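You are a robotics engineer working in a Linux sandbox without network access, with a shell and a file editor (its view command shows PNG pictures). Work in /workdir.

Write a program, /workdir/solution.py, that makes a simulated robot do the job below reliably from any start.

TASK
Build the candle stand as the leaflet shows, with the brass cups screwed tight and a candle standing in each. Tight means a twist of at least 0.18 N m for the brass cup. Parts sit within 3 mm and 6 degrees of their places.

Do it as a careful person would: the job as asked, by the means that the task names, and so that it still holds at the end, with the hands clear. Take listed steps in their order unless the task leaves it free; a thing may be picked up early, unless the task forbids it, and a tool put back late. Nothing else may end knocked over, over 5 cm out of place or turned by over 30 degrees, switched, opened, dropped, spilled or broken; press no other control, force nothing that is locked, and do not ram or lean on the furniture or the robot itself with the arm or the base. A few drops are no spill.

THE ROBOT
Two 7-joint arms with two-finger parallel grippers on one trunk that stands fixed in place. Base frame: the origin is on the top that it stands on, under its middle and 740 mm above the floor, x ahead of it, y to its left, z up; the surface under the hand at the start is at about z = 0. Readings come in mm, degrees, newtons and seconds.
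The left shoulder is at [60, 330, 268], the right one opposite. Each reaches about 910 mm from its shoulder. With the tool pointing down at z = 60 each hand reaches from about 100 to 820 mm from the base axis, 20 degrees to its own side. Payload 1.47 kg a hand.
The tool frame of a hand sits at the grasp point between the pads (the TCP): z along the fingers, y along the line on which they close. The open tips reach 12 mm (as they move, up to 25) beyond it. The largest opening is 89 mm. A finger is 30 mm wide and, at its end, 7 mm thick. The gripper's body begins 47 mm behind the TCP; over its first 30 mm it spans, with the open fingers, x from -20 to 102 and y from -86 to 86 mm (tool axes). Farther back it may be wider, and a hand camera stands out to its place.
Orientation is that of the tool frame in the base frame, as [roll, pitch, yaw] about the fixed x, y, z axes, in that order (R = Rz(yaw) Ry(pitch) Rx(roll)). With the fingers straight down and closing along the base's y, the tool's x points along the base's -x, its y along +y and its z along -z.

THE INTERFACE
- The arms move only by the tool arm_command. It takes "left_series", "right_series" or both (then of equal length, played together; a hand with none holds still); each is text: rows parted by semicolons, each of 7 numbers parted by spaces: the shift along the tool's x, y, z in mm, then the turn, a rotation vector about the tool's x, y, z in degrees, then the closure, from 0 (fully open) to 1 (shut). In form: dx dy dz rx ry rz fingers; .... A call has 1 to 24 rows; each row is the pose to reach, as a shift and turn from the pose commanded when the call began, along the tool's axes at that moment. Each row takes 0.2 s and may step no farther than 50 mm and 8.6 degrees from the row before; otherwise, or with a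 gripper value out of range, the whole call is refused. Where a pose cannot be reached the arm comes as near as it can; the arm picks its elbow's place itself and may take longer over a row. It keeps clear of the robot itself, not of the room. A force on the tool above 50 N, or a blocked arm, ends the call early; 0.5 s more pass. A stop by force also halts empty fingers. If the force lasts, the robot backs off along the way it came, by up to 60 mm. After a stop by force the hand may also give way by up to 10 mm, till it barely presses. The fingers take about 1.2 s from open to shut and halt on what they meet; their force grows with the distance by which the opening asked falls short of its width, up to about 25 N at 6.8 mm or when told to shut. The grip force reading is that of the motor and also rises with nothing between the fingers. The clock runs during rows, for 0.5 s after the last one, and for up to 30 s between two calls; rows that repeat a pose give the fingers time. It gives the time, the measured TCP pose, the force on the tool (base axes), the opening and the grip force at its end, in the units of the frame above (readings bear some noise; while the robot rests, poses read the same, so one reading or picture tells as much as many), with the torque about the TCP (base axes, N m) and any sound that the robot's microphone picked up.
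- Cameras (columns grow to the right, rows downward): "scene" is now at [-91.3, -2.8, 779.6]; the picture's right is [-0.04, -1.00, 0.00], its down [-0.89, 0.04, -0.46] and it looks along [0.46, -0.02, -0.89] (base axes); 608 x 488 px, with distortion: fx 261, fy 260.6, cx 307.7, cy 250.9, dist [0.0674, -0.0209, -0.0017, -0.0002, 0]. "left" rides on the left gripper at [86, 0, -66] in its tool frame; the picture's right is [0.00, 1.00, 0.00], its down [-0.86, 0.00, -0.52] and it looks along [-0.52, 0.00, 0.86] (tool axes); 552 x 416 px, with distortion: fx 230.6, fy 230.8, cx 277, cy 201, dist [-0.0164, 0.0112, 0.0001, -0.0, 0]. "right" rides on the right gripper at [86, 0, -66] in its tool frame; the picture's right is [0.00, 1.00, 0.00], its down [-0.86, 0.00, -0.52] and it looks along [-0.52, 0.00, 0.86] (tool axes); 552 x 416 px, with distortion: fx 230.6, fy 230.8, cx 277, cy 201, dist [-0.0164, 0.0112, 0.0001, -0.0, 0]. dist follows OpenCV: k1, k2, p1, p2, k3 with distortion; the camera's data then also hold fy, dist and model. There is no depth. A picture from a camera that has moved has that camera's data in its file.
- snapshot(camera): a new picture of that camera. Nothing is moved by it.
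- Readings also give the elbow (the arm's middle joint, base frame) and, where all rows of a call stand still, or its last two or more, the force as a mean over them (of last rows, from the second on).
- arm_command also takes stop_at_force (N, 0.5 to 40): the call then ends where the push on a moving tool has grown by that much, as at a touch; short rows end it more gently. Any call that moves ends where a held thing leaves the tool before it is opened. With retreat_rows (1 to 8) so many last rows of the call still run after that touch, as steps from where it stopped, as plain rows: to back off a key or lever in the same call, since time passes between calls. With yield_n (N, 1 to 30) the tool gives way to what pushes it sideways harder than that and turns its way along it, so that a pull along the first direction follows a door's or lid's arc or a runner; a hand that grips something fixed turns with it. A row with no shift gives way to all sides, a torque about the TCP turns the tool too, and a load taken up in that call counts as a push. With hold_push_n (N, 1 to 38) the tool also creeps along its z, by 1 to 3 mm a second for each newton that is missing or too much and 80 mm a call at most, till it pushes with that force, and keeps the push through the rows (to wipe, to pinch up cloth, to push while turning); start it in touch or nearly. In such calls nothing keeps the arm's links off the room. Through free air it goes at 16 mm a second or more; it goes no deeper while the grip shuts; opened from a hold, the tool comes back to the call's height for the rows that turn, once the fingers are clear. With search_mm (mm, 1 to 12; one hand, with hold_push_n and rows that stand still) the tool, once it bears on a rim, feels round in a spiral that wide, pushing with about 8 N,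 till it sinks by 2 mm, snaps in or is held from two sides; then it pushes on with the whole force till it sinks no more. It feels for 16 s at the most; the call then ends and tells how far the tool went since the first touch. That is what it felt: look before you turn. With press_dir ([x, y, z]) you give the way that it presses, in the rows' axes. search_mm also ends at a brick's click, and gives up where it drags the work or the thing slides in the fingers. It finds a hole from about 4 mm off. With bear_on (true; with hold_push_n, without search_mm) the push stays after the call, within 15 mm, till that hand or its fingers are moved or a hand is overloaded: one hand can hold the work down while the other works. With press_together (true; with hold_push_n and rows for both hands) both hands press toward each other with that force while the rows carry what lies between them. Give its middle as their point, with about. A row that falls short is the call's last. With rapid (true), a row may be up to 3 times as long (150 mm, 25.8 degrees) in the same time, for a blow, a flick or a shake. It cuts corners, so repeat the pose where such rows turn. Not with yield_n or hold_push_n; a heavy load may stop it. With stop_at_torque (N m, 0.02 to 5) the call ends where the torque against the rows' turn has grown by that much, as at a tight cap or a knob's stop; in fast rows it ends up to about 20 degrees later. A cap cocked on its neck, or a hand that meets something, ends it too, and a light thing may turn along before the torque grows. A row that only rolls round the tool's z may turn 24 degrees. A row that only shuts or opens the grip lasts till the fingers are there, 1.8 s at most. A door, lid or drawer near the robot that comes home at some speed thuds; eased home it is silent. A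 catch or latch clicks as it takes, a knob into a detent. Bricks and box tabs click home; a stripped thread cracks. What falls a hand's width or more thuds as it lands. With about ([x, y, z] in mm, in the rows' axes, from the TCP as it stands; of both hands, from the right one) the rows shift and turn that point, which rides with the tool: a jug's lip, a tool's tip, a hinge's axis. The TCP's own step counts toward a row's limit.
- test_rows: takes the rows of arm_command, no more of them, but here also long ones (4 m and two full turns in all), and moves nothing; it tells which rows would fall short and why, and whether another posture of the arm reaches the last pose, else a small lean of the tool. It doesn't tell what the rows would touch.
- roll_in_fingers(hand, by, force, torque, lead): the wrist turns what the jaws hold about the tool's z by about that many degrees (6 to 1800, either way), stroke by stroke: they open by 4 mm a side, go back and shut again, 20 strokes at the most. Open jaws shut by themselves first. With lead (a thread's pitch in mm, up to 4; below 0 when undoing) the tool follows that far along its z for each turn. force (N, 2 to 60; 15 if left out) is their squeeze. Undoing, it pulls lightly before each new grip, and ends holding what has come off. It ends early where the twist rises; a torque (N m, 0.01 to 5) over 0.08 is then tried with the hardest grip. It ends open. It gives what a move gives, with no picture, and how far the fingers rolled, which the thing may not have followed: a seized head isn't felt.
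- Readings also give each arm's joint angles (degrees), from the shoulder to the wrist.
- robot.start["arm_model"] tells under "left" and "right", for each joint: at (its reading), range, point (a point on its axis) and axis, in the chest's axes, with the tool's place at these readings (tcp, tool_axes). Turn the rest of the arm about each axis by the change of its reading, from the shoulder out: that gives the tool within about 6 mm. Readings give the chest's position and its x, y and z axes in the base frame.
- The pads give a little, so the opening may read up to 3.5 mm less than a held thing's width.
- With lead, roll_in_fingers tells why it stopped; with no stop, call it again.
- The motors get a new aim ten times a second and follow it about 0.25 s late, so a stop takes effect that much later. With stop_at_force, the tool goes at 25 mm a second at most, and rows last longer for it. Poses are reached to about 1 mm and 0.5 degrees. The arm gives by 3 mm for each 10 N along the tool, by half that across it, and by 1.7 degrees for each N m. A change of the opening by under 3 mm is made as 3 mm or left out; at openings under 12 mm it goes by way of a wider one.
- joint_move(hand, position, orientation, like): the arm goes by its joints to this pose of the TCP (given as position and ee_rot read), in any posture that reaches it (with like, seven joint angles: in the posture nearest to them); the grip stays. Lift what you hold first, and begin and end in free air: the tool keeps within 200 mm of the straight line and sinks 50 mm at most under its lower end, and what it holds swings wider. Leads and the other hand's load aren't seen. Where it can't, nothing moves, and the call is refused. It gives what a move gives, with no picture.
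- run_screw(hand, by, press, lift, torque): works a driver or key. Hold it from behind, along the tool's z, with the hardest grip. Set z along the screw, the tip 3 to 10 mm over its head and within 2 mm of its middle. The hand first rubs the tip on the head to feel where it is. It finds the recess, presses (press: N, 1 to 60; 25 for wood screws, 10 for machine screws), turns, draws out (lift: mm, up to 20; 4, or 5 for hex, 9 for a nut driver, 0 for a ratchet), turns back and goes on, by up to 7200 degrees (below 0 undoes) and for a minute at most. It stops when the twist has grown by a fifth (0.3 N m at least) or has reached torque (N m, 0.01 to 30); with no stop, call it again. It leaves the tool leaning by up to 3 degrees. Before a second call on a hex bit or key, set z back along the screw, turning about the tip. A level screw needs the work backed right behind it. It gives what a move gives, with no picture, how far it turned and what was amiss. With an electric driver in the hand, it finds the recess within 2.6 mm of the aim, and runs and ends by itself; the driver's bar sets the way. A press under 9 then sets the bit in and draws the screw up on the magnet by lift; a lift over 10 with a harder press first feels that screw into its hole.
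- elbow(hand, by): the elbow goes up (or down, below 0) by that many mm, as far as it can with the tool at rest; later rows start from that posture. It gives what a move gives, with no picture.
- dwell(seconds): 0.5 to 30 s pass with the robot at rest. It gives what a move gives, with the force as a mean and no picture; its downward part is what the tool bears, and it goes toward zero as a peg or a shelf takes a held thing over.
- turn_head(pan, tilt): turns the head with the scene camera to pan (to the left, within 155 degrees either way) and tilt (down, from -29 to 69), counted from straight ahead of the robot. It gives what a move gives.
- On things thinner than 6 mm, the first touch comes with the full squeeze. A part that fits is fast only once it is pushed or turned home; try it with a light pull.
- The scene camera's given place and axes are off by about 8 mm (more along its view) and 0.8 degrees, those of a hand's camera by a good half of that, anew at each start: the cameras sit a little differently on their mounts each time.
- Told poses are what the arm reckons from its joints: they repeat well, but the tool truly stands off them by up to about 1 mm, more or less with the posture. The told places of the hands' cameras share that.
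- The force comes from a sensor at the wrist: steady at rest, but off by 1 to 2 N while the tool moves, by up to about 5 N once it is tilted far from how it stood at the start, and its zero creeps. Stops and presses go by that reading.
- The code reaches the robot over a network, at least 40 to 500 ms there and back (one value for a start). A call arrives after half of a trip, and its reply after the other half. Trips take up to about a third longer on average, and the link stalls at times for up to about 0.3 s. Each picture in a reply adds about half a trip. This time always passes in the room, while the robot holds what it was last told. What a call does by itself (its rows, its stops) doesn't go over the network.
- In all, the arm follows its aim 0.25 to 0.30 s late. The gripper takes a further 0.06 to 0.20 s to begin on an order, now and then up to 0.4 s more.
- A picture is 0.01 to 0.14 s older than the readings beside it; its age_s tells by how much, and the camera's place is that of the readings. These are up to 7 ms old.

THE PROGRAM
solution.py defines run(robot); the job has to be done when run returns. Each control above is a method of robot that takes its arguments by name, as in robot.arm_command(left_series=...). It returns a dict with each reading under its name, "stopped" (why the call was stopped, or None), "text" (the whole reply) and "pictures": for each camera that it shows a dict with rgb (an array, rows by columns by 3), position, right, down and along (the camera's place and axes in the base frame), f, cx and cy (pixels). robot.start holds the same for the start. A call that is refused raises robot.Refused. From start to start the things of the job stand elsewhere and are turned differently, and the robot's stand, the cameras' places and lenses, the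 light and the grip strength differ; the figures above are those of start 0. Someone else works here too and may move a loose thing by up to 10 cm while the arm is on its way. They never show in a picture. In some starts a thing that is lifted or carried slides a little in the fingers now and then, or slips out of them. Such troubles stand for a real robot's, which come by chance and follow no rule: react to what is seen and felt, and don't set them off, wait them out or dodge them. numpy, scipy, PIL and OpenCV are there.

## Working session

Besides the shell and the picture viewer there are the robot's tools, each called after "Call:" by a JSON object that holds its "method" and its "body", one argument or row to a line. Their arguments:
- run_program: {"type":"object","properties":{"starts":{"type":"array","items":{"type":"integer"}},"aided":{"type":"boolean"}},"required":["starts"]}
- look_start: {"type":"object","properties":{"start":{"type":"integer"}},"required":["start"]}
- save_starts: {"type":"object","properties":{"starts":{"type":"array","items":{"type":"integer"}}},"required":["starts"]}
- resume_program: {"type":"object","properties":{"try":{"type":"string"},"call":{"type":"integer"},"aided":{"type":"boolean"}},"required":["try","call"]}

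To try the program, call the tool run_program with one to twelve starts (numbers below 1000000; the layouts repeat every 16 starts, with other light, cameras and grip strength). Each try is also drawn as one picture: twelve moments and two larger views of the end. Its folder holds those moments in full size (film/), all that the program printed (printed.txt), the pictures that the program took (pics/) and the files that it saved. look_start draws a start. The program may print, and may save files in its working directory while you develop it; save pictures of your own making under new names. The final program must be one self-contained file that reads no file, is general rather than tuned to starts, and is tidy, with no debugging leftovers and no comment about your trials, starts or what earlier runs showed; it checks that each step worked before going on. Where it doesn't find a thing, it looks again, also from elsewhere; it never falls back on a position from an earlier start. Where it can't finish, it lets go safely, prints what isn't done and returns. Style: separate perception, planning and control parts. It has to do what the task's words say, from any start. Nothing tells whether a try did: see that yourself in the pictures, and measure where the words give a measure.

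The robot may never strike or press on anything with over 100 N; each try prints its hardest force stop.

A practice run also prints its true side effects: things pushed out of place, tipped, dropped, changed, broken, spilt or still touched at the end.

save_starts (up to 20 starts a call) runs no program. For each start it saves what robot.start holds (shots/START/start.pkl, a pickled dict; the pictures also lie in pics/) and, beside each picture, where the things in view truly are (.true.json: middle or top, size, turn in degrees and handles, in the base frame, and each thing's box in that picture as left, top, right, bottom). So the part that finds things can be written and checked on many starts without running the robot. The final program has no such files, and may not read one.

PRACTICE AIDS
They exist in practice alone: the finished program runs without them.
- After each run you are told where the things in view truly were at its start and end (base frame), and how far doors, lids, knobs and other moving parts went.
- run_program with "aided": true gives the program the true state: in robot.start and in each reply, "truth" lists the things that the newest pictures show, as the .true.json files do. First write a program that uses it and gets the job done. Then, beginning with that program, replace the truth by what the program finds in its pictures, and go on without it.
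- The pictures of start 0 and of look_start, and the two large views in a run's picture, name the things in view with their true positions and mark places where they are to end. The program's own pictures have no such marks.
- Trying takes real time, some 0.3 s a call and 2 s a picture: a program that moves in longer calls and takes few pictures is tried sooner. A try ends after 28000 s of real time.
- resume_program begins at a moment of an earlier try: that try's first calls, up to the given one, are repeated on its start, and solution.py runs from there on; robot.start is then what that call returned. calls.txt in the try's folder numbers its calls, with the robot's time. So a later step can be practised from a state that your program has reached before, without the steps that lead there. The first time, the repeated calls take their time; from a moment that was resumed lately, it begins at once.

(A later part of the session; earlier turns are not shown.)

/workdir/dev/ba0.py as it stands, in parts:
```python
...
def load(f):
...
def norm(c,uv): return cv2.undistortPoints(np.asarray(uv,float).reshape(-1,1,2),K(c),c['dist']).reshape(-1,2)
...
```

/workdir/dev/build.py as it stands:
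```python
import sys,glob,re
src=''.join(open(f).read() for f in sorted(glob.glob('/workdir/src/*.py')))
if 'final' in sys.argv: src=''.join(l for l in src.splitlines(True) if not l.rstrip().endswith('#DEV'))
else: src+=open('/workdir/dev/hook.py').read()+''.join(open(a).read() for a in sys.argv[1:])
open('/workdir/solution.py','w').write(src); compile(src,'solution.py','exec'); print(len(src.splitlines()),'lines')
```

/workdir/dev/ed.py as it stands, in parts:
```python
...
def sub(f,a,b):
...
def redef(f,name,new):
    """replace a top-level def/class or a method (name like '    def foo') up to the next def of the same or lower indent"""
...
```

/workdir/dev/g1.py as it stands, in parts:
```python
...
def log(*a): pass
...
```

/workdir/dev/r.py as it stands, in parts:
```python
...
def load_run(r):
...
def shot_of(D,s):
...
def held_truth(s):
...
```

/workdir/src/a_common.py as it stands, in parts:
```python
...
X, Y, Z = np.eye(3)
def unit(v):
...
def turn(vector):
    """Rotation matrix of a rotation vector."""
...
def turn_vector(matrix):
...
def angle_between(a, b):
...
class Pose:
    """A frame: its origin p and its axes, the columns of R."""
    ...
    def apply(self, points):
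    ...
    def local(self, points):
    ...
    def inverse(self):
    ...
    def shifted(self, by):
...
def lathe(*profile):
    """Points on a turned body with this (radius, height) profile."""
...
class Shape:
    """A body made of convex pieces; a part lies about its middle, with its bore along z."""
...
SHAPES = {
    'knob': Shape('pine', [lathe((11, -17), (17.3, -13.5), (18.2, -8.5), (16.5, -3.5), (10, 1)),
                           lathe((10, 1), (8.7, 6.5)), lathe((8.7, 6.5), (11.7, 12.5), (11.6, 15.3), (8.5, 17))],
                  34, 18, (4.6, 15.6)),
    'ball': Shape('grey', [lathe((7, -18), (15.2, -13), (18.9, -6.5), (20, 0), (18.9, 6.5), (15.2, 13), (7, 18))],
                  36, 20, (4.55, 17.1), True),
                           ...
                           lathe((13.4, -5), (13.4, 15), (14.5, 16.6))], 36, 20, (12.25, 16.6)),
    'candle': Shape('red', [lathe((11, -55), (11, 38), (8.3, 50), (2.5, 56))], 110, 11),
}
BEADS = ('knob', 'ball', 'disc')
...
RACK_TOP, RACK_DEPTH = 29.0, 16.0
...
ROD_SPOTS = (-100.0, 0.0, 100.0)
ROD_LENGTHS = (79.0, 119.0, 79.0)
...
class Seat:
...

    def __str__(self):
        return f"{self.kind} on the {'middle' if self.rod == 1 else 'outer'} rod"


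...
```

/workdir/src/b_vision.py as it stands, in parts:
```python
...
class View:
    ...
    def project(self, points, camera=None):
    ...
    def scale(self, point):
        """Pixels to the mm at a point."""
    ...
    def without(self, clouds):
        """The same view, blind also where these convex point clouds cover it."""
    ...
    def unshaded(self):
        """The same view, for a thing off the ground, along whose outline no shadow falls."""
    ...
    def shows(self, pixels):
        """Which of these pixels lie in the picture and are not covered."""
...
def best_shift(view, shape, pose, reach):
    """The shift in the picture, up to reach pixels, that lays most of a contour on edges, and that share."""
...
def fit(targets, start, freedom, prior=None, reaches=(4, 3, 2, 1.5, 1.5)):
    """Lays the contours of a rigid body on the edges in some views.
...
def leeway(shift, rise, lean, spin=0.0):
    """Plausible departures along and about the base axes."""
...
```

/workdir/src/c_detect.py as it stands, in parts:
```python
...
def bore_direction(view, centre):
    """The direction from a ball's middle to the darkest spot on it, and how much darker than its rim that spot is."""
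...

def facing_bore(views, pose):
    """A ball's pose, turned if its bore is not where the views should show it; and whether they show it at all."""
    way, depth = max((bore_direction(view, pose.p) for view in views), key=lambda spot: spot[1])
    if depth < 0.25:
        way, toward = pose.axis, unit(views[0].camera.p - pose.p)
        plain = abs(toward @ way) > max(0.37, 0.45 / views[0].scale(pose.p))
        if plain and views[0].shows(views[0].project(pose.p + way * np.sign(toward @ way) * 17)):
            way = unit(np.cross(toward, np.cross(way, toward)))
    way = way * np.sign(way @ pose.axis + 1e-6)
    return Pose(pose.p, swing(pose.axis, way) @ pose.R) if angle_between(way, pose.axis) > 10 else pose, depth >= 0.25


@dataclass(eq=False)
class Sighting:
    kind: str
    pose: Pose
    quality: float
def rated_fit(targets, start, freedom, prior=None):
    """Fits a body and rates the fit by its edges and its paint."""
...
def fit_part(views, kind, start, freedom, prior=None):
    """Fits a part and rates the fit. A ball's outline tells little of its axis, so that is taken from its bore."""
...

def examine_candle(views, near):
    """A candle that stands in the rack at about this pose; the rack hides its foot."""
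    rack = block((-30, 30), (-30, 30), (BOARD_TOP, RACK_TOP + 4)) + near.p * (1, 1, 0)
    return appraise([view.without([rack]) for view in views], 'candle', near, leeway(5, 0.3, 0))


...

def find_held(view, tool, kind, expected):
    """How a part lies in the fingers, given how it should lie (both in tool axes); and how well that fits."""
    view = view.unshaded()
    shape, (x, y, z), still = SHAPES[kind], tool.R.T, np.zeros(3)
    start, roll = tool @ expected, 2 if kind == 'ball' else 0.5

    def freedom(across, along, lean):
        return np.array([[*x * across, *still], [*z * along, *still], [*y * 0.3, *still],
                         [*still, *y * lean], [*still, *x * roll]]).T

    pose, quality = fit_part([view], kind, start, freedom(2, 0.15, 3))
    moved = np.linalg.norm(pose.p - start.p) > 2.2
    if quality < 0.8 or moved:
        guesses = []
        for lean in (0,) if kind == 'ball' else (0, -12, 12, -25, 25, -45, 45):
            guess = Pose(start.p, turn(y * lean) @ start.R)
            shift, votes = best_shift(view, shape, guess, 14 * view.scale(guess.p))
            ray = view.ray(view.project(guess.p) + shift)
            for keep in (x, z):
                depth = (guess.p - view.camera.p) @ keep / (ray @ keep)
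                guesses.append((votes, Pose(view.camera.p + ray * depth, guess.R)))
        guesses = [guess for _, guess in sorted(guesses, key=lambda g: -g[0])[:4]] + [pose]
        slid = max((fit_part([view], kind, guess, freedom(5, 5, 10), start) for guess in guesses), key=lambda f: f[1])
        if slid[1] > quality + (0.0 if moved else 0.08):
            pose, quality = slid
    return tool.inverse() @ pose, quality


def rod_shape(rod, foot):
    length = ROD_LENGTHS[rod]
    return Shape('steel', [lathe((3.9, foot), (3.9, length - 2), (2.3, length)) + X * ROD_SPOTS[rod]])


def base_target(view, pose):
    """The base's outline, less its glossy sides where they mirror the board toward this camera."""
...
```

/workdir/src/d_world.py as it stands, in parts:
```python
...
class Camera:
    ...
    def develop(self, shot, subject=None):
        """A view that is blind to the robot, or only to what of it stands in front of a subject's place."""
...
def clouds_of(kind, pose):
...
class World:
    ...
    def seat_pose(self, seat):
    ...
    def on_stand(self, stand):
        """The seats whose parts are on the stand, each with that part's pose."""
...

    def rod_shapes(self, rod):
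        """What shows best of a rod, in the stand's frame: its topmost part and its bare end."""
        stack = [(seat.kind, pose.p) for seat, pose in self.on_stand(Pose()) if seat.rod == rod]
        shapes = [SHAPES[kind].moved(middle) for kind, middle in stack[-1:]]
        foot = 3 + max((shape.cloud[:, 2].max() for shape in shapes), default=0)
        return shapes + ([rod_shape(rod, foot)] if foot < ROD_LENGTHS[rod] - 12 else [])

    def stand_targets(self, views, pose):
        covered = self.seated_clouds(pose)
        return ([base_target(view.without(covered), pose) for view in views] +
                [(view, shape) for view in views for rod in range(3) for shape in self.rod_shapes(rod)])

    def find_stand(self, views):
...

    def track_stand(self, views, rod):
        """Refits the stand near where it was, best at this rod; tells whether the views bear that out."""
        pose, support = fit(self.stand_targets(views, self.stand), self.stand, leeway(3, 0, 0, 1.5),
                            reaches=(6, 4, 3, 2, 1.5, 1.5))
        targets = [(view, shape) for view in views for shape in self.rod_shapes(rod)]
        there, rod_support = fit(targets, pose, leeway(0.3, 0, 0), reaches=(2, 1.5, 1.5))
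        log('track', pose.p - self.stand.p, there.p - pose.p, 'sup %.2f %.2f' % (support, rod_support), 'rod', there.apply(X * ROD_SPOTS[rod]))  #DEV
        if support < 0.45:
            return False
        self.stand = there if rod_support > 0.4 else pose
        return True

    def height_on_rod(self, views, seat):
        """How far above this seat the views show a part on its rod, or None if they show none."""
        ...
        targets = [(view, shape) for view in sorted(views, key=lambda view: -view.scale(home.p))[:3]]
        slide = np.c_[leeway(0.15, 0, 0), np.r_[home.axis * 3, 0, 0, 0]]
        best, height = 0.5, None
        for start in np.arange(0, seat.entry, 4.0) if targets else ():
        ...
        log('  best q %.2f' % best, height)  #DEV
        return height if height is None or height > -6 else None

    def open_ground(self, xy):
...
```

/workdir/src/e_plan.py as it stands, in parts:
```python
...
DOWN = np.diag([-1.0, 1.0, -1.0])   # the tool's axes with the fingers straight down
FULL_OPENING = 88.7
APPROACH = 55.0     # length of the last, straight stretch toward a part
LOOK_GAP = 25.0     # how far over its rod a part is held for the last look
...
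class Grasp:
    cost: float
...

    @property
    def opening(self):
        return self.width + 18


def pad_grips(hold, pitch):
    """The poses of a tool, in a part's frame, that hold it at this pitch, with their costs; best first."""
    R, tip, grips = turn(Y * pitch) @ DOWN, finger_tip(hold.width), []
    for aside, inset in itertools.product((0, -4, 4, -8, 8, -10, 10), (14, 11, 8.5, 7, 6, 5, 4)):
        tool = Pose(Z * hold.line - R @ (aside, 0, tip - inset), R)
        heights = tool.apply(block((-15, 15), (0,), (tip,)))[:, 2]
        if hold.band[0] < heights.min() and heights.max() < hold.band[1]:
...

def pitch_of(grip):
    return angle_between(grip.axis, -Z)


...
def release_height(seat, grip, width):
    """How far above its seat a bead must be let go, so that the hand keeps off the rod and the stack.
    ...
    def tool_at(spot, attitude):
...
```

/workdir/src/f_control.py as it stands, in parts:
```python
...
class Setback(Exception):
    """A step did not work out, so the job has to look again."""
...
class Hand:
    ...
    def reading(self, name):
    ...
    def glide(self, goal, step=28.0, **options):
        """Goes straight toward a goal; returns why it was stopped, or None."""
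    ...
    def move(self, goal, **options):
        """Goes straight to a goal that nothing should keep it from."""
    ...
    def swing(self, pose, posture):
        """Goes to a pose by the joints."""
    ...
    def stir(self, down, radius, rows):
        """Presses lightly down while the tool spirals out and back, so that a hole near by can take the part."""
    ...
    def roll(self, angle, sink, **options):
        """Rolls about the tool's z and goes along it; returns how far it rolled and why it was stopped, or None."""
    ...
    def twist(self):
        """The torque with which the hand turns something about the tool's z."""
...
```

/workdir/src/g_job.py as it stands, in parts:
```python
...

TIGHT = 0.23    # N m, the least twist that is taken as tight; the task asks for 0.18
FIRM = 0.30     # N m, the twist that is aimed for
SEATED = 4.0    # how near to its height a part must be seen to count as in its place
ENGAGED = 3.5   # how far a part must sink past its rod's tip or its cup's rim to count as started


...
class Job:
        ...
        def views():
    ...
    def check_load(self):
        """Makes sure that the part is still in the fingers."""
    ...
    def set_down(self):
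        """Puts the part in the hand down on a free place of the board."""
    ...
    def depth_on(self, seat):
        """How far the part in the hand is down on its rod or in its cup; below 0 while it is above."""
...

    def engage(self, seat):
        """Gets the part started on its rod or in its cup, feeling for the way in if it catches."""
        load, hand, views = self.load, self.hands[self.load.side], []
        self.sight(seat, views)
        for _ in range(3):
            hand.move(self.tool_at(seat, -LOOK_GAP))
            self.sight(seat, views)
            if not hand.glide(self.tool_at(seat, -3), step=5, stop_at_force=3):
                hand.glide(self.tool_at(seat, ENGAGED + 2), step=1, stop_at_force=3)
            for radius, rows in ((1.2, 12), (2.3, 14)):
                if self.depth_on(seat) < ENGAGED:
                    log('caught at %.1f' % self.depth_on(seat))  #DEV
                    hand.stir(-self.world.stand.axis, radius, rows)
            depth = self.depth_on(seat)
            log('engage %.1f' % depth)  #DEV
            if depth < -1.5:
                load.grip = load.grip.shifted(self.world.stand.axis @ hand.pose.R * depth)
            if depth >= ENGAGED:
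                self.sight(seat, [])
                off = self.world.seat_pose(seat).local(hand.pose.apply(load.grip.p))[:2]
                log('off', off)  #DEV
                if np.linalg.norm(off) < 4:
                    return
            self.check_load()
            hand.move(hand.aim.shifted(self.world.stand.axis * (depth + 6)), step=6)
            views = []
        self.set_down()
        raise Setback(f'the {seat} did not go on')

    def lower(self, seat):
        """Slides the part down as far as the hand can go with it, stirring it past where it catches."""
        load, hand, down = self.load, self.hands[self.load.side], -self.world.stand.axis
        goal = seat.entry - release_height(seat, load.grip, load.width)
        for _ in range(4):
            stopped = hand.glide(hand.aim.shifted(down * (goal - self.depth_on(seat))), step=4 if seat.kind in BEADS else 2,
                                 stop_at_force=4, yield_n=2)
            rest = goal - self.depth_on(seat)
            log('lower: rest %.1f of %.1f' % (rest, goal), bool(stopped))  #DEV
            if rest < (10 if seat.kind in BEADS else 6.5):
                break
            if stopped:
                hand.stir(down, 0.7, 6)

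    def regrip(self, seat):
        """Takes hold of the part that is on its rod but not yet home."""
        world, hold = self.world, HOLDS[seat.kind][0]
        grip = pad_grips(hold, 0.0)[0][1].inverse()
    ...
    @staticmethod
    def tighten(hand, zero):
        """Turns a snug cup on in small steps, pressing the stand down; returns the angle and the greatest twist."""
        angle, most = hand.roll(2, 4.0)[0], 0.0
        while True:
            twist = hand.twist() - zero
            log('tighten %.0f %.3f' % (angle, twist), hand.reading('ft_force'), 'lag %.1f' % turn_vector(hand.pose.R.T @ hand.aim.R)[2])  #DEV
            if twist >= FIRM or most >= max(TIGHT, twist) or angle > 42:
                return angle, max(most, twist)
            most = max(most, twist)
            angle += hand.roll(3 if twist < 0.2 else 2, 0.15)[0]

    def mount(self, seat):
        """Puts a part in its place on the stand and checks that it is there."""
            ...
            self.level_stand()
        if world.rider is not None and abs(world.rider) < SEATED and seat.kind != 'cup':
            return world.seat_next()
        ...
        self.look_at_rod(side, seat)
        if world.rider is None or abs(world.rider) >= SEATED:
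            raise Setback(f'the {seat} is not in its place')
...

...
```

```bash
cd /workdir/dev && python3 - <<'E'
from ed import *
sub('a',"""    'candle': Shape('red', [lathe((11, -55), (11, 38), (8.3, 50), (2.5, 56))], 110, 11),
""","""    'candle': Shape('red', [lathe((10, -55), (10.5, -54), (10.5, 38), (8.1, 50), (2.3, 55.5))], 110, 10.5),
""")
redef('c','def examine_candle','''
RACKED_CANDLE = Shape('red', [np.maximum(SHAPES['candle'].cloud, (-np.inf, -np.inf, RACK_DEPTH - 58))])


def examine_candle(views, near):
    """A candle that stands in the rack at about this pose; the rack hides its foot."""
    pose, quality = rated_fit([(view, RACKED_CANDLE) for view in views], near, leeway(5, 0.3, 0))
    return Sighting('candle', pose, quality)
''')
redef('c','def facing_bore','''
def facing_bore(views, pose):
    """A ball's pose, turned if its bore is not where the views should show it; and whether they show it well."""
    way, depth, view = max(((*bore_direction(view, pose.p), view) for view in views), key=lambda spot: spot[1])
    shown = depth > max(0.25, 0.17 * view.scale(pose.p))
    if not shown:
        way, toward = pose.axis, unit(views[0].camera.p - pose.p)
        plain = abs(toward @ way) > max(0.37, 0.45 / views[0].scale(pose.p))
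        if plain and views[0].shows(views[0].project(pose.p + way * np.sign(toward @ way) * 17)):
            way = unit(np.cross(toward, np.cross(way, toward)))
    full = shown and angle_between(way, view.camera.p - pose.p) < 66
    way = way * np.sign(way @ pose.axis + 1e-6)
    if angle_between(way, pose.axis) > (10 if full else 14):
        pose = Pose(pose.p, swing(pose.axis, way) @ pose.R)
    return pose, full
''')
redef('c','def find_held','''
def find_held(view, tool, kind, expected):
    """How a part lies in the fingers, given how it should lie (both in tool axes); and how well that fits.

    One picture tells little of the distance. So a part that is off is taken either to have been gripped beside
    its middle, at the expected height, or to have slid down.
    """
    view, shape, start = view.unshaded(), SHAPES[kind], tool @ expected
    (x, y, _), still = tool.R.T, np.zeros(3)
    level = unit(np.cross(y, Z))
    down = np.cross(y, level)

    def freedom(aside, slide, lean):
        return np.array([[*level * aside, *still], [*down * slide, *still], [*y * 0.3, *still],
                         [*still, *y * lean], [*still, *x * (2 if kind == 'ball' else 0.5)]]).T

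    pose, quality = fit_part([view], kind, start, freedom(2, 0.15, 3))
    moved = np.linalg.norm(pose.p - start.p) > 2.5
    if quality < 0.8 or moved:
        guesses = []
        for lean in (0,) if kind == 'ball' else (0, -12, 12, -25, 25, -45, 45):
            guess = Pose(start.p, turn(y * lean) @ start.R)
            shift, votes = best_shift(view, shape, guess, 14 * view.scale(guess.p))
            guesses.append((votes, view.ray(view.project(guess.p) + shift), guess.R))
        fits = []
        for _, ray, R in sorted(guesses, key=lambda guess: -guess[0])[:2] + [(0, unit(pose.p - view.camera.p), pose.R)]:
            for fixed, leeways in ((down, (5, 0.15, 10)), (level, (0.5, 5, 10))):
                place = view.camera.p + ray * ((start.p - view.camera.p) @ fixed / (ray @ fixed))
                if -3 < (place - start.p) @ down and np.linalg.norm(place - start.p) < 25:
                    fits.append(fit_part([view], kind, Pose(place, R), freedom(*leeways), start))
        pose, quality = max(fits + [(pose, quality + (0.02 if moved else 0.08))], key=lambda f: f[1])
    return tool.inverse() @ pose, quality
''')
E
cat > c5.py <<'E'
# in-hand fit under synthetic slides: the expected grip is put off, the picture is the real one
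from r import *
import r
r.VERB=False
rng=np.random.default_rng(1); res={}
for run in sorted(glob.glob('/workdir/runs/012_start*'))[int(sys.argv[1])::2]:
    D=load_run(run.split('/')[-1]); prev=None
    for s in D['shots']:
        first=s['load'] and not (prev and prev['load']); prev=s
        if not first: continue
        t=held_truth(s); tool=Pose(*s['tool']); kind,p,R=s['load']
        if not t: continue
        v=D['cam'][s['side']].develop(shot_of(D,s),tool.p); dn=-Z@tool.R; lv=np.cross(Y,dn)
        for name,sh,rot in (('none',0*Z,0),('slide3',dn*3,0),('slide7',dn*7,0),('aside4',lv*4*rng.choice([-1,1]),0),('turn12',0*Z,12*rng.choice([-1,1])),('both',dn*4,10*rng.choice([-1,1]))):
            g=Pose(t[0]*(1,0,1)-sh,turn(Y*rot)@R); f,q=find_held(v,tool,kind,g)
            h=SHAPES[kind].height/2; d=tool.R@(f.apply(-Z*h)-Pose(t[0],R).apply(-Z*h))
            res.setdefault((kind,name),[]).append((np.hypot(*d[:2]),abs(d[2]),angle_between(f.axis,R[:,2]),q))
for k,v in sorted(res.items()):
    v=np.array(v); print(*k,len(v),'lat med %.1f max %.1f | z med %.1f max %.1f | ang med %.1f max %.1f | qmin %.2f'%(np.median(v[:,0]),v[:,0].max(),np.median(v[:,1]),v[:,1].max(),np.median(v[:,2]),v[:,2].max(),v[:,3].min()))
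E
(python3 c5.py 0 > /tmp/a.txt &  python3 c5.py 1 > /tmp/b.txt; wait); paste -d'\n' /tmp/a.txt /tmp/b.txt
```

```text
ball aside4 9 lat med 0.5 max 2.6 | z med 0.1 max 4.5 | ang med 1.1 max 2.1 | qmin 0.52
ball aside4 12 lat med 1.5 max 12.6 | z med 0.1 max 16.2 | ang med 1.9 max 56.2 | qmin 0.64
ball both 9 lat med 0.4 max 1.4 | z med 0.5 max 2.3 | ang med 1.0 max 2.9 | qmin 0.66
ball both 12 lat med 0.7 max 17.4 | z med 1.2 max 10.1 | ang med 1.5 max 67.1 | qmin 0.63
ball none 9 lat med 0.6 max 1.1 | z med 0.1 max 2.4 | ang med 1.1 max 2.9 | qmin 0.67
ball none 12 lat med 0.7 max 1.8 | z med 0.1 max 2.3 | ang med 1.3 max 5.2 | qmin 0.66
ball slide3 9 lat med 0.4 max 1.0 | z med 0.4 max 2.3 | ang med 1.0 max 2.7 | qmin 0.67
ball slide3 12 lat med 0.5 max 1.4 | z med 1.1 max 2.2 | ang med 1.3 max 5.2 | qmin 0.63
ball slide7 9 lat med 0.5 max 1.4 | z med 0.5 max 2.3 | ang med 1.0 max 2.7 | qmin 0.68
ball slide7 12 lat med 0.5 max 1.4 | z med 1.1 max 2.2 | ang med 1.2 max 5.2 | qmin 0.63
ball turn12 9 lat med 0.6 max 1.3 | z med 0.1 max 2.3 | ang med 1.0 max 2.8 | qmin 0.68
ball turn12 12 lat med 0.7 max 4.1 | z med 0.1 max 2.3 | ang med 1.6 max 11.5 | qmin 0.62
candle aside4 9 lat med 1.2 max 2.1 | z med 0.0 max 4.1 | ang med 1.0 max 2.8 | qmin 0.81
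candle aside4 9 lat med 0.6 max 1.7 | z med 0.0 max 3.7 | ang med 1.1 max 2.4 | qmin 0.78
candle both 9 lat med 0.6 max 8.3 | z med 0.7 max 4.7 | ang med 0.7 max 9.1 | qmin 0.71
candle both 9 lat med 0.5 max 7.1 | z med 1.1 max 4.6 | ang med 0.5 max 8.5 | qmin 0.72
candle none 9 lat med 0.5 max 1.3 | z med 0.0 max 0.0 | ang med 0.6 max 1.1 | qmin 0.84
candle none 9 lat med 0.4 max 0.7 | z med 0.0 max 0.0 | ang med 1.1 max 1.3 | qmin 0.80
candle slide3 9 lat med 0.8 max 1.5 | z med 1.3 max 3.0 | ang med 0.6 max 2.4 | qmin 0.66
candle slide3 9 lat med 0.5 max 1.6 | z med 0.9 max 3.0 | ang med 0.4 max 1.7 | qmin 0.72
candle slide7 9 lat med 2.6 max 7.5 | z med 2.7 max 7.0 | ang med 2.0 max 7.9 | qmin 0.66
candle slide7 9 lat med 2.6 max 9.3 | z med 2.8 max 8.1 | ang med 2.7 max 11.6 | qmin 0.65
candle turn12 9 lat med 0.5 max 1.3 | z med 0.0 max 1.3 | ang med 0.3 max 1.0 | qmin 0.76
candle turn12 9 lat med 0.5 max 0.8 | z med 0.9 max 1.6 | ang med 0.5 max 1.2 | qmin 0.75
cup aside4 9 lat med 0.7 max 2.2 | z med 0.0 max 0.1 | ang med 0.5 max 1.5 | qmin 0.80
cup aside4 9 lat med 1.2 max 1.8 | z med 0.1 max 0.1 | ang med 0.4 max 1.3 | qmin 0.74
cup both 9 lat med 0.3 max 1.2 | z med 0.4 max 1.3 | ang med 0.4 max 1.0 | qmin 0.78
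cup both 9 lat med 0.6 max 8.5 | z med 1.0 max 4.2 | ang med 0.6 max 28.6 | qmin 0.63
cup none 9 lat med 0.7 max 2.1 | z med 0.0 max 0.1 | ang med 0.6 max 1.5 | qmin 0.80
cup none 9 lat med 1.1 max 1.8 | z med 0.1 max 0.1 | ang med 0.3 max 1.2 | qmin 0.81
cup slide3 9 lat med 0.6 max 2.4 | z med 0.4 max 2.8 | ang med 0.4 max 1.0 | qmin 0.78
cup slide3 9 lat med 0.6 max 2.3 | z med 0.7 max 2.9 | ang med 0.5 max 0.8 | qmin 0.78
cup slide7 9 lat med 8.9 max 14.7 | z med 4.9 max 10.6 | ang med 29.2 max 37.1 | qmin 0.63
cup slide7 9 lat med 9.0 max 15.0 | z med 5.6 max 10.6 | ang med 23.9 max 36.8 | qmin 0.53
cup turn12 9 lat med 0.5 max 1.2 | z med 0.4 max 1.3 | ang med 0.4 max 1.0 | qmin 0.79
cup turn12 9 lat med 0.5 max 1.4 | z med 0.1 max 1.2 | ang med 0.5 max 1.2 | qmin 0.80
disc aside4 6 lat med 1.0 max 3.3 | z med 0.0 max 0.1 | ang med 1.2 max 2.0 | qmin 0.64
disc aside4 6 lat med 1.6 max 3.0 | z med 0.1 max 0.1 | ang med 1.3 max 3.0 | qmin 0.85
disc both 6 lat med 0.9 max 1.3 | z med 0.1 max 0.7 | ang med 0.7 max 3.2 | qmin 0.66
disc both 6 lat med 0.8 max 1.1 | z med 0.4 max 1.4 | ang med 0.6 max 1.4 | qmin 0.86
disc none 6 lat med 1.0 max 7.5 | z med 0.0 max 0.1 | ang med 1.0 max 1.7 | qmin 0.66
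disc none 6 lat med 1.6 max 2.9 | z med 0.0 max 0.1 | ang med 1.3 max 2.8 | qmin 0.85
disc slide3 6 lat med 1.1 max 1.2 | z med 0.3 max 1.2 | ang med 0.7 max 6.1 | qmin 0.68
disc slide3 6 lat med 0.8 max 1.1 | z med 0.4 max 1.4 | ang med 0.5 max 1.3 | qmin 0.86
disc slide7 6 lat med 1.1 max 1.7 | z med 0.3 max 0.8 | ang med 0.8 max 9.9 | qmin 0.58
disc slide7 6 lat med 0.7 max 1.1 | z med 0.4 max 2.3 | ang med 0.6 max 10.7 | qmin 0.55
disc turn12 6 lat med 1.0 max 2.1 | z med 0.1 max 0.1 | ang med 0.9 max 3.3 | qmin 0.62
disc turn12 6 lat med 1.2 max 1.9 | z med 0.1 max 1.4 | ang med 0.9 max 1.7 | qmin 0.86
knob aside4 9 lat med 0.5 max 2.6 | z med 0.1 max 3.6 | ang med 0.8 max 6.2 | qmin 0.62
knob aside4 9 lat med 1.1 max 6.3 | z med 0.1 max 1.7 | ang med 1.2 max 6.5 | qmin 0.66
knob both 9 lat med 0.5 max 2.0 | z med 0.4 max 0.9 | ang med 0.7 max 5.7 | qmin 0.61
knob both 9 lat med 0.9 max 1.2 | z med 0.9 max 1.5 | ang med 0.6 max 4.5 | qmin 0.68
knob none 9 lat med 0.5 max 1.3 | z med 0.1 max 0.8 | ang med 0.8 max 1.7 | qmin 0.68
knob none 9 lat med 0.9 max 1.6 | z med 0.1 max 1.5 | ang med 1.0 max 4.2 | qmin 0.75
knob slide3 9 lat med 0.5 max 1.4 | z med 0.5 max 0.9 | ang med 0.7 max 3.9 | qmin 0.66
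knob slide3 9 lat med 0.9 max 1.5 | z med 0.9 max 1.5 | ang med 0.6 max 4.2 | qmin 0.67
knob slide7 9 lat med 2.0 max 7.6 | z med 0.5 max 8.8 | ang med 5.5 max 27.3 | qmin 0.55
knob slide7 9 lat med 1.1 max 5.6 | z med 0.8 max 2.5 | ang med 1.2 max 18.8 | qmin 0.58
knob turn12 9 lat med 0.7 max 3.8 | z med 0.1 max 0.9 | ang med 1.4 max 8.5 | qmin 0.63
knob turn12 9 lat med 1.0 max 1.2 | z med 0.1 max 1.5 | ang med 1.5 max 3.9 | qmin 0.71
```

```bash
cd /workdir/dev && python3 - <<'E'
from ed import *
redef('c','def find_held','''
def find_held(view, tool, kind, expected):
    """How a part lies in the fingers, given how it should lie (both in tool axes); and how well that fits.

    One picture tells little of the distance. So a part that is off is taken either to have been gripped beside
    its middle, at the expected height, or to have slid down.
    """
    view, shape, start = view.unshaded(), SHAPES[kind], tool @ expected
    (x, y, _), still = tool.R.T, np.zeros(3)
    level = unit(np.cross(y, Z))
    down = np.cross(y, level)

    def fitted(guess, aside, slide, lean):
        freedom = np.array([[*level * aside, *still], [*down * slide, *still], [*y * 0.3, *still],
                            [*still, *y * lean], [*still, *x * (2 if kind == 'ball' else 0.5)]]).T
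        return fit_part([view], kind, guess, freedom, start)

    def merit(found):
        pose, quality = found
        return quality - 0.012 * np.linalg.norm(pose.p - start.p) - 0.003 * angle_between(pose.axis, start.axis)

    near = fitted(start, 2, 0.15, 3)
    if merit(near) < 0.88:
        shifts = [(down * k, 0.5, 5) for k in (2, 4.5, 7, 10, 13)] + [(level * k, 5, 0.15) for k in (-10, -7, -4, 4, 7, 10)]
        leans = (0,) if kind == 'ball' else (0, -10, 10, -22, 22, -40, 40)
        guesses = [(Pose(start.p + shift, turn(y * lean) @ start.R), aside, slide)
                   for shift, aside, slide in shifts + [(still, 2, 0.15)] for lean in leans]
        rough = [merit((guess, best_shift(view, shape, guess, 3.0)[1])) for guess, _, _ in guesses]
        far = max((fitted(*guesses[k], 10) for k in np.argsort(rough)[-6:]), key=merit)
        near = far if merit(far) > merit(near) + 0.03 else near
    return tool.inverse() @ near[0], near[1]
''')
E
sed -i 's/^for k,v in sorted(res.items()):/pickle.dump(res,open("\/tmp\/res%s.pkl"%sys.argv[1],"wb"))\nfor k,v in []:/; s/res.setdefault((kind,name),\[\]).append((np.hypot(\*d\[:2\]),abs(d\[2\]),angle_between(f.axis,R\[:,2\]),q))/res.setdefault((kind,name),[]).append((np.hypot(*d[:2]),abs(d[2]),angle_between(f.axis,R[:,2]),q,int(run.split("start")[1]),s["n"]))/' c5.py
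cat > c5.sh <<'E'
(python3 c5.py 0 &  python3 c5.py 1; wait)
python3 - <<'F'
import pickle,numpy as np
a,b=[pickle.load(open('/tmp/res%d.pkl'%k,'rb')) for k in (0,1)]
for kind in ('ball','candle','cup','disc','knob'):
    out=[]
    for name in ('none','slide3','slide7','aside4','turn12','both'):
        v=np.array(a[kind,name]+b[kind,name]); bad=(v[:,0]>2.6)|(v[:,2]>7); w=v[v[:,0].argmax()]
        out.append('%s %.1f/%.1f(%d:%d) bad %d'%(name,np.median(v[:,0]),w[0],w[4],w[5],bad.sum()))
    print(kind,len(v),' | '.join(out))
F
E
time bash c5.sh
```

```text
ball 21 none 0.6/1.8(9:44) bad 0 | slide3 0.5/1.4(9:51) bad 0 | slide7 0.5/1.4(9:51) bad 0 | aside4 0.8/12.6(9:66) bad 3 | turn12 0.6/4.1(9:66) bad 2 | both 0.6/3.8(9:44) bad 3
candle 18 none 0.5/1.3(0:83) bad 0 | slide3 0.5/1.2(0:83) bad 0 | slide7 0.5/7.4(9:119) bad 1 | aside4 0.7/2.1(14:127) bad 0 | turn12 0.5/1.4(0:83) bad 0 | both 0.5/1.2(0:83) bad 0
cup 18 none 0.9/2.1(0:71) bad 0 | slide3 0.5/1.2(3:67) bad 0 | slide7 0.5/1.2(3:67) bad 0 | aside4 1.1/2.2(0:71) bad 0 | turn12 0.7/2.1(0:71) bad 0 | both 0.5/1.2(3:67) bad 0
disc 12 none 1.0/2.2(3:49) bad 0 | slide3 0.9/1.2(3:49) bad 0 | slide7 1.0/1.3(3:49) bad 0 | aside4 1.1/2.9(9:78) bad 1 | turn12 1.0/2.9(0:59) bad 1 | both 1.0/1.3(3:49) bad 0
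knob 18 none 0.7/1.3(3:29) bad 0 | slide3 0.8/1.4(3:29) bad 0 | slide7 0.8/1.4(3:29) bad 0 | aside4 1.0/4.4(15:29) bad 2 | turn12 0.9/3.8(3:29) bad 1 | both 0.8/1.3(3:29) bad 0
real	0m51.052s
user	1m39.372s
sys	0m0.261s
```

```bash
cd /workdir/dev && python3 - <<'E'
from ed import *
# world: candles stand loosely in their cups
redef('d','    def rod_shapes','''
    def rod_targets(self, views, rod):
        """What shows best of a rod, in the stand's frame: its bare end and its topmost part, but for a loose candle."""
        stack = [(seat.kind, pose.p) for seat, pose in self.on_stand(Pose()) if seat.rod == rod and seat.kind != 'candle']
        shapes = [SHAPES[kind].moved(middle) for kind, middle in stack[-1:]]
        foot = 3 + max((shape.cloud[:, 2].max() for shape in shapes), default=0)
        shapes += [rod_shape(rod, foot)] if foot < ROD_LENGTHS[rod] - 12 else []
        candles = [cloud for seat, pose in self.on_stand(self.stand or Pose()) if seat.kind == 'candle'
                   for cloud in clouds_of(seat.kind, pose)]
        return [(view, shape) for view in (view.without(candles) for view in views) for shape in shapes]
''')
sub('d',"""        return ([base_target(view.without(covered), pose) for view in views] +
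                [(view, shape) for view in views for rod in range(3) for shape in self.rod_shapes(rod)])
""","""        return ([base_target(view.without(covered), pose) for view in views] +
                [target for rod in range(3) for target in self.rod_targets(views, rod)])
""")
redef('d','    def track_stand','''
    def track_stand(self, views, rod):
        """Refits the stand near where it was, best at this rod; tells whether the views bear that out."""
        pose, support = fit(self.stand_targets(views, self.stand), self.stand, leeway(3, 0, 0, 1.5),
                            reaches=(6, 4, 3, 2, 1.5, 1.5))
        there, rod_support = fit(self.rod_targets(views, rod), pose, leeway(0.3, 0, 0), reaches=(2, 1.5, 1.5))
        log('track', pose.p - self.stand.p, there.p - pose.p, 'sup %.2f %.2f' % (support, rod_support), 'rod', there.apply(X * ROD_SPOTS[rod]))  #DEV
        if support > 0.5:
            self.stand = there if rod_support > 0.4 else pose
        return support > 0.35
''')
sub('d',"""        slide = np.c_[leeway(0.15, 0, 0), np.r_[home.axis * 3, 0, 0, 0]]
""","""        slide = np.c_[leeway(0.6 if seat.kind == 'candle' else 0.15, 0, 0), np.r_[home.axis * 3, 0, 0, 0]]
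""")
sub('d',"""        return height if height is None or height > -6 else None
""","""        return height if height is None or height > -1.5 * seat.tolerance else None
""")
sub('a',"""    def __str__(self):""",'''    @property
    def started(self):
        """How far the part must sink from there before it is sure not to stand on an edge."""
        return 9.0 if self.kind == 'candle' else 3.5

    @property
    def tolerance(self):
        """How near to this place's height a picture must show the part; a candle cannot stick half way."""
        return 7.0 if self.kind == 'candle' else 4.0

    def __str__(self):''')
sub('g',"""TIGHT = 0.23    # N m, the least twist that is taken as tight; the task asks for 0.18
FIRM = 0.30     # N m, the twist that is aimed for
SEATED = 4.0    # how near to its height a part must be seen to count as in its place
ENGAGED = 3.5   # how far a part must sink past its rod's tip or its cup's rim to count as started
""","""TIGHT = 0.24    # N m, the least twist that is taken as tight; the task asks for 0.18
FIRM = 0.30     # N m, the twist that is aimed for
""")
redef('g','    def engage','''
    def engage(self, seat):
        """Gets the part started on its rod or in its cup, feeling for the way in if it catches."""
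        load, hand, views = self.load, self.hands[self.load.side], []
        self.sight(seat, views)
        for _ in range(3):
            hand.move(self.tool_at(seat, -LOOK_GAP))
            self.sight(seat, views)
            if not hand.glide(self.tool_at(seat, -3), step=5, stop_at_force=3):
                hand.glide(self.tool_at(seat, seat.started + 2), step=1, stop_at_force=3)
            for radius, rows in ((1.2, 12), (2.3, 14)):
                if self.depth_on(seat) < seat.started:
                    log('caught at %.1f' % self.depth_on(seat))  #DEV
                    hand.stir(-self.world.stand.axis, radius, rows)
            depth = self.depth_on(seat)
            log('engage %.1f' % depth)  #DEV
            if depth >= seat.started:
                self.sight(seat, [])
                off = self.world.seat_pose(seat).local(hand.pose.apply(load.grip.p))[:2]
                log('off', off)  #DEV
                if np.linalg.norm(off) < 4.5:
                    return
            elif not -1.5 < depth < 2.5:
                load.grip = touched(load.grip, self.world.stand.axis @ hand.pose.R, depth)
            self.check_load()
            hand.move(self.tool_at(seat, -6) if depth < seat.started else hand.aim.shifted(Z * (depth + 6)), step=6)
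            views = []
        self.set_down()
        raise Setback(f'the {seat} did not go on')
''')
sub('g',"""            hand.move(self.tool_at(seat, -6) if depth < seat.started else hand.aim.shifted(Z * (depth + 6)), step=6)
""","""            hand.move(hand.aim.shifted(self.world.stand.axis * (self.depth_on(seat) + 6)), step=6)
""")
sub('e',"""def pitch_of(grip):""",'''def touched(grip, up, by):
    """A grip, moved along the hand camera's line of sight, for a touch has shown the part that much higher."""
    sight = grip.p - HAND_CAMERA
    return grip.shifted(by * (sight / (sight @ up) if angle_between(sight, -up) < 60 else up))


def pitch_of(grip):''')
sub('e',"""FULL_OPENING = 88.7
""","""HAND_CAMERA = np.array([86.0, 0.0, -66.0])
FULL_OPENING = 88.7
""")
redef('g','    def lower','''
    def lower(self, seat):
        """Slides the part down as far as the hand can go with it, stirring it past where it catches."""
        load, hand, down = self.load, self.hands[self.load.side], -self.world.stand.axis
        goal, bead = seat.entry - release_height(seat, load.grip, load.width), seat.kind in BEADS
        for _ in range(4):
            stopped = hand.glide(hand.aim.shifted(down * (goal - self.depth_on(seat))), step=4 if bead else 2,
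                                 stop_at_force=4, yield_n=2)
            rest = goal - self.depth_on(seat)
            log('lower: rest %.1f of %.1f' % (rest, goal), bool(stopped))  #DEV
            if rest < 10:
                return
            if stopped:
                hand.stir(down, 0.7, 6)
        if not bead:
            raise Setback(f'the {seat} does not go in')
''')
redef('g','    def tighten','''
    def tighten(hand, zero):
        """Turns a snug cup on in small steps, pressing the stand down; returns the angle and the greatest twist."""
        angle, most, spare = hand.roll(2, 4.0)[0], 0.0, 4
        while True:
            most = max(most, hand.twist() - zero)
            spare -= most >= TIGHT
            log('tighten %.0f %.3f' % (angle, hand.twist() - zero), hand.reading('ft_force'), 'lag %.1f' % turn_vector(hand.pose.R.T @ hand.aim.R)[2])  #DEV
            if most >= FIRM or spare == 0 or angle > 42:
                return angle, most
            angle += hand.roll(3 if most < 0.2 else 2, 0.15)[0]
''')
sub('g',"abs(world.rider) < SEATED and","abs(world.rider) < seat.tolerance and")
sub('g',"abs(world.rider) >= SEATED:","abs(world.rider) >= seat.tolerance:")
E
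grep -n "rod_shapes\|ENGAGED\|SEATED" ../src/*.py; python3 build.py; cat g1.py; sed -n 1,150p ../src/c_detect.py
```

```text
../src/g_job.py:439:        log('SEATED', seat, '%.1f' % world.rider)  #DEV
2349 lines
import sys; sys.path.insert(0,'/workdir/dev')
from data import *
def log(*a): pass
exec(source('abcd'))
def shots6(s,pick):
    E,T=run6(s); out={}
    for h in ('right','left'):
        es=[e for e in E if e['cam']==h and e['tcp']]
        out[h]=[Shot(e['pic'],Pose(e['tcp'][0],Rotation.from_euler('xyz',e['tcp'][1],degrees=True).as_matrix()),e['w']) for e in es]
        if pick is None: print([ (x.tool.p.round().tolist(),round(x.tool.tilt)) for x in out[h]])
        else: out[h]=[out[h][k] for k in pick]
    return out,T
def world6(s,pick):
    S,T=shots6(s,pick); cams={h:Camera() for h in S}; w=World()
    for h in S: cams[h].balance(S[h])
    w.board=find_board([cams[h].develop(x) for h in S for x in S[h]])
    ok=[cams[h].calibrate(S[h],w.board) for h in S]
    V=[cams[h].develop(x) for h in S for x in S[h]]
    w.board=find_board(V); w.room=find_room(V,w.board); w.find_stand(V); w.find_loose(V)
    return w,cams,T,ok
if __name__=='__main__':
    HE=pickle.load(open('dev/he.pkl','rb')); shots6(0,None)
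    pick=eval(sys.argv[1])
    for s in S6:
        t0=time.time(); w,cams,T,ok=world6(s,pick); st=[t for t in T if t['kind']=='stand'][0]
        out=[]; F=list(w.loose)
        for t in T:
            if t['kind']=='stand': continue
            m=[f for f in F if f.kind==t['kind'] and np.linalg.norm(f.pose.p-t['centre'])<12]
            if not m: out.append(f"MISSED {t['kind']}{t['centre']}"); continue
            f=m[0]; F.remove(f); e=np.linalg.norm(f.pose.p-t['centre'])
            if e>2.2 or abs(t['tilt']-f.pose.tilt)>5 or f.quality<0.7: out.append(f"{t['kind']} T{t['tilt']}/{f.pose.tilt:.0f} e{e:.1f} q{f.quality:.2f}")
        print(s,ok,[ '%.1f/%.2f'%(np.abs(cams[h].mount-HE[s,h])[:3].max(),np.abs(cams[h].mount-HE[s,h])[3:].max()) for h in cams],(w.stand.apply([0,0,45.5])-st['centre']).round(1),np.round([w.room.far,w.room.right,*w.room.leaflet]),' | '.join(out),*[f'FALSE {f.kind}{f.pose.p.round().astype(int)}q{f.quality:.2f}' for f in F],'%.0fs'%(time.time()-t0))


# Redness and yellowness of each paint against the green board, and their spread across and along the
# direction in which the colour of the light shifts them.
PAINTS = {
    'board': ((0.0, 0.01), 0.035, 0.09), 'table': ((0.36, 0.38), 0.04, 0.07), 'grey': ((0.15, 0.02), 0.04, 0.10),
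    'pine': ((0.54, 0.59), 0.06, 0.09), 'brass': ((0.44, 1.05), 0.14, 0.20), 'red': ((0.88, 0.49), 0.11, 0.11),
    'dark': ((0.40, 0.20), 0.06, 0.07),
}
LIGHT_AXES = np.array([[0.8, 0.6], [-0.6, 0.8]], np.float32)


def board_tint(views):
    """The colour in which a camera shows the board, the greenest large thing in its pictures."""
    colours = np.vstack([v.colour[v.blind == 0][::7] for v in views])
    colours = colours[colours[:, 0] > np.percentile(colours[:, 0], 20), 1:]
    across = colours @ LIGHT_AXES[:, 0]
    return np.median(colours[across < np.percentile(across, 6) + 0.035], axis=0)


def classify(view, tint):
    """Gives a view its paints: for each, the likelihood that a pixel has it."""
    chroma = cv2.GaussianBlur(view.colour, (0, 0), 0.6)[..., 1:] - tint
    across, along = cv2.split(chroma.astype(np.float32) @ LIGHT_AXES)
    fits = {}
    for name, (mean, narrow, wide) in PAINTS.items():
        a, b = map(float, np.array(mean) @ LIGHT_AXES)
        fits[name] = (1 + (((across - a) / narrow) ** 2 + ((along - b) / wide) ** 2) / 5) ** -3.5
    total = sum(fits.values()) + 1e-3
    view.paint = {name: value / total for name, value in fits.items()}


CELL = 4.0
GRID = np.stack(np.meshgrid(np.arange(-200, 900, CELL), np.arange(-860, 760, CELL), indexing='ij'), -1)


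def top_view(view, image, z):
    """An image laid on the ground plan at height z, and the cells that the view shows."""
    points = np.dstack([GRID, np.full(GRID.shape[:2], z)])
    pixels = view.project(points)
    steep = np.linalg.norm(GRID - view.camera.p[:2], axis=2) < 2.4 * (view.camera.p[2] - z)
    seen = view.shows(pixels) & steep & (view.camera.local(points)[..., 2] > 20)
    return sample(image, pixels) * seen, seen.astype(np.float32)


def fused_top_view(views, paints, z):
    """For each cell, the sum over the views of the likelihood of these paints, and the number of views."""
    layers = [top_view(v, sum(v.paint[name] for name in paints), z) for v in views]
    return sum(cover for cover, _ in layers), sum(seen for _, seen in layers)


def annulus(inner, outer):
    n = int(outer / CELL)
    r = np.hypot(*np.mgrid[-n:n + 1, -n:n + 1]) * CELL
    kernel = ((r >= inner) & (r <= outer)).astype(np.float32)
    return kernel / kernel.sum()


def peaks(score, least, apart):
    """The cells of the ground plan where a score peaks, best first."""
    found = []
    cells = np.argwhere((score >= cv2.dilate(score, np.ones((3, 3)))) & (score > least))
    for i, j in sorted(cells, key=lambda c: -score[c[0], c[1]]):
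        if all(np.linalg.norm(GRID[i, j] - GRID[other]) > apart for other in found):
            found.append((i, j))
    return found


def blob_score(view, paint):
    """For each cell of the ground plan, how much it shows a patch of this paint about as large as a bead."""
    cover, seen = top_view(view, view.paint[paint], 22.0)
    core, ring = annulus(0, 17), annulus(32, 42)
    around = cv2.filter2D(cover, -1, ring) / (cv2.filter2D(seen, -1, ring) + 0.05)
    return cv2.filter2D(cover, -1, core) - around


def upright_candles(views):
    """Places on the ground plan where a candle stands in the rack."""
    layers = [fused_top_view(views, ['red'], z) for z in (40.0, 60.0, 80.0, 100.0, 116.0)]
    shares = [cover / np.maximum(seen, 1) for cover, seen in layers]
    score = cv2.GaussianBlur(np.prod(shares, axis=0) ** 0.2, (0, 0), 1.3)
    return [GRID[cell] for cell in peaks(score, 0.4, 35)]


@dataclass
class Board:
    """The work board: its middle and its half sizes."""
    pose: Pose
    half: np.ndarray

    def inside(self, xy):
        """How far within the board's edge these places lie; below 0 outside."""
        local = (np.asarray(xy)[..., :2] - self.pose.p[:2]) @ self.pose.R[:2, :2]
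        return (self.half - np.abs(local)).min(-1)

    def ground(self, xy):
        return BOARD_TOP * (self.inside(xy) > 0)

    def resting(self, shape, xy, R=np.eye(3)):
        """The pose in which a shape at this place and turn touches the board or the table."""
        points = shape.cloud @ R.T
        return Pose([xy[0], xy[1], np.max(self.ground(points[:, :2] + xy[:2]) - points[:, 2])], R)


def largest_patch(mask):
    count, labels, stats, _ = cv2.connectedComponentsWithStats(mask.astype(np.uint8))
    if count < 2:
        return np.zeros((0, 2), np.float32)
    return GRID[labels == 1 + stats[1:, cv2.CC_STAT_AREA].argmax()].astype(np.float32)


def rectangle(points, z):
    """The smallest rectangle round some places: its frame, with x along the long side, and its half sizes."""
    centre, size, angle = cv2.minAreaRect(points)
    return Pose([*centre, z], turn(Z * (angle + 90 * (size[1] > size[0])))), np.sort(size)[::-1] / 2 + CELL / 3


def find_board(views):
    cover, seen = fused_top_view(views, ['board'], BOARD_TOP)
    green = cv2.morphologyEx((cover > 0.35 * seen + 0.2).astype(np.uint8), cv2.MORPH_OPEN, np.ones((3, 3)))
    patch = largest_patch(green)
    return Board(*rectangle(patch, BOARD_TOP)) if len(patch) > 2000 else None


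@dataclass
class Room:
    """What stands round the table: walls at its far and right edges, and the leaflet leaning back."""
    far: float
    right: float
    left: float
    leaflet: tuple      # x of its front foot, and the y that it spans


def find_room(views, board):
    """Takes whatever does not look like the table or the board for a wall or the leaflet."""
    layers = [top_view(v, v.paint['board'] + v.paint['table'], 0.0)[0] for v in views]
    bare = np.max([cv2.GaussianBlur(layer, (0, 0), 1.0) for layer in layers], axis=0) > 0.6
    bare = cv2.morphologyEx(bare.astype(np.uint8), cv2.MORPH_OPEN, np.ones((5, 5))) | (board.inside(GRID) > -8)
    shown = np.max([top_view(v, v.paint['board'], 0.0)[1] for v in views], axis=0) > 0
    patch = largest_patch(bare)
    xs, ys = GRID[:, 0, 0], GRID[0, :, 1]
    beside = patch[np.abs(patch[:, 0] - board.pose.p[0]) < 150]
    far, right, left = np.percentile(patch[:, 0], 99.7), *np.percentile(beside[:, 1], [0.3, 99.7])
    beyond = (bare == 0) & (xs > board.pose.p[0])[:, None]
    front = np.where(beyond.any(0), xs[beyond.argmax(0)], xs[-1])
    covered = shown & (bare == 0)
    deep = np.array([covered[(xs >= x) & (xs < x + 110), j].mean() > 0.9 for j, x in enumerate(front)])
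    near = deep & (front < far - 120) & (ys > right + 60) & (ys < left - 60)
    closed = cv2.morphologyEx(near[None].astype(np.uint8), cv2.MORPH_CLOSE, np.ones((1, 9)))[0]
    runs = [list(run) for on, run in itertools.groupby(range(len(ys)), lambda j: closed[j]) if on]
```

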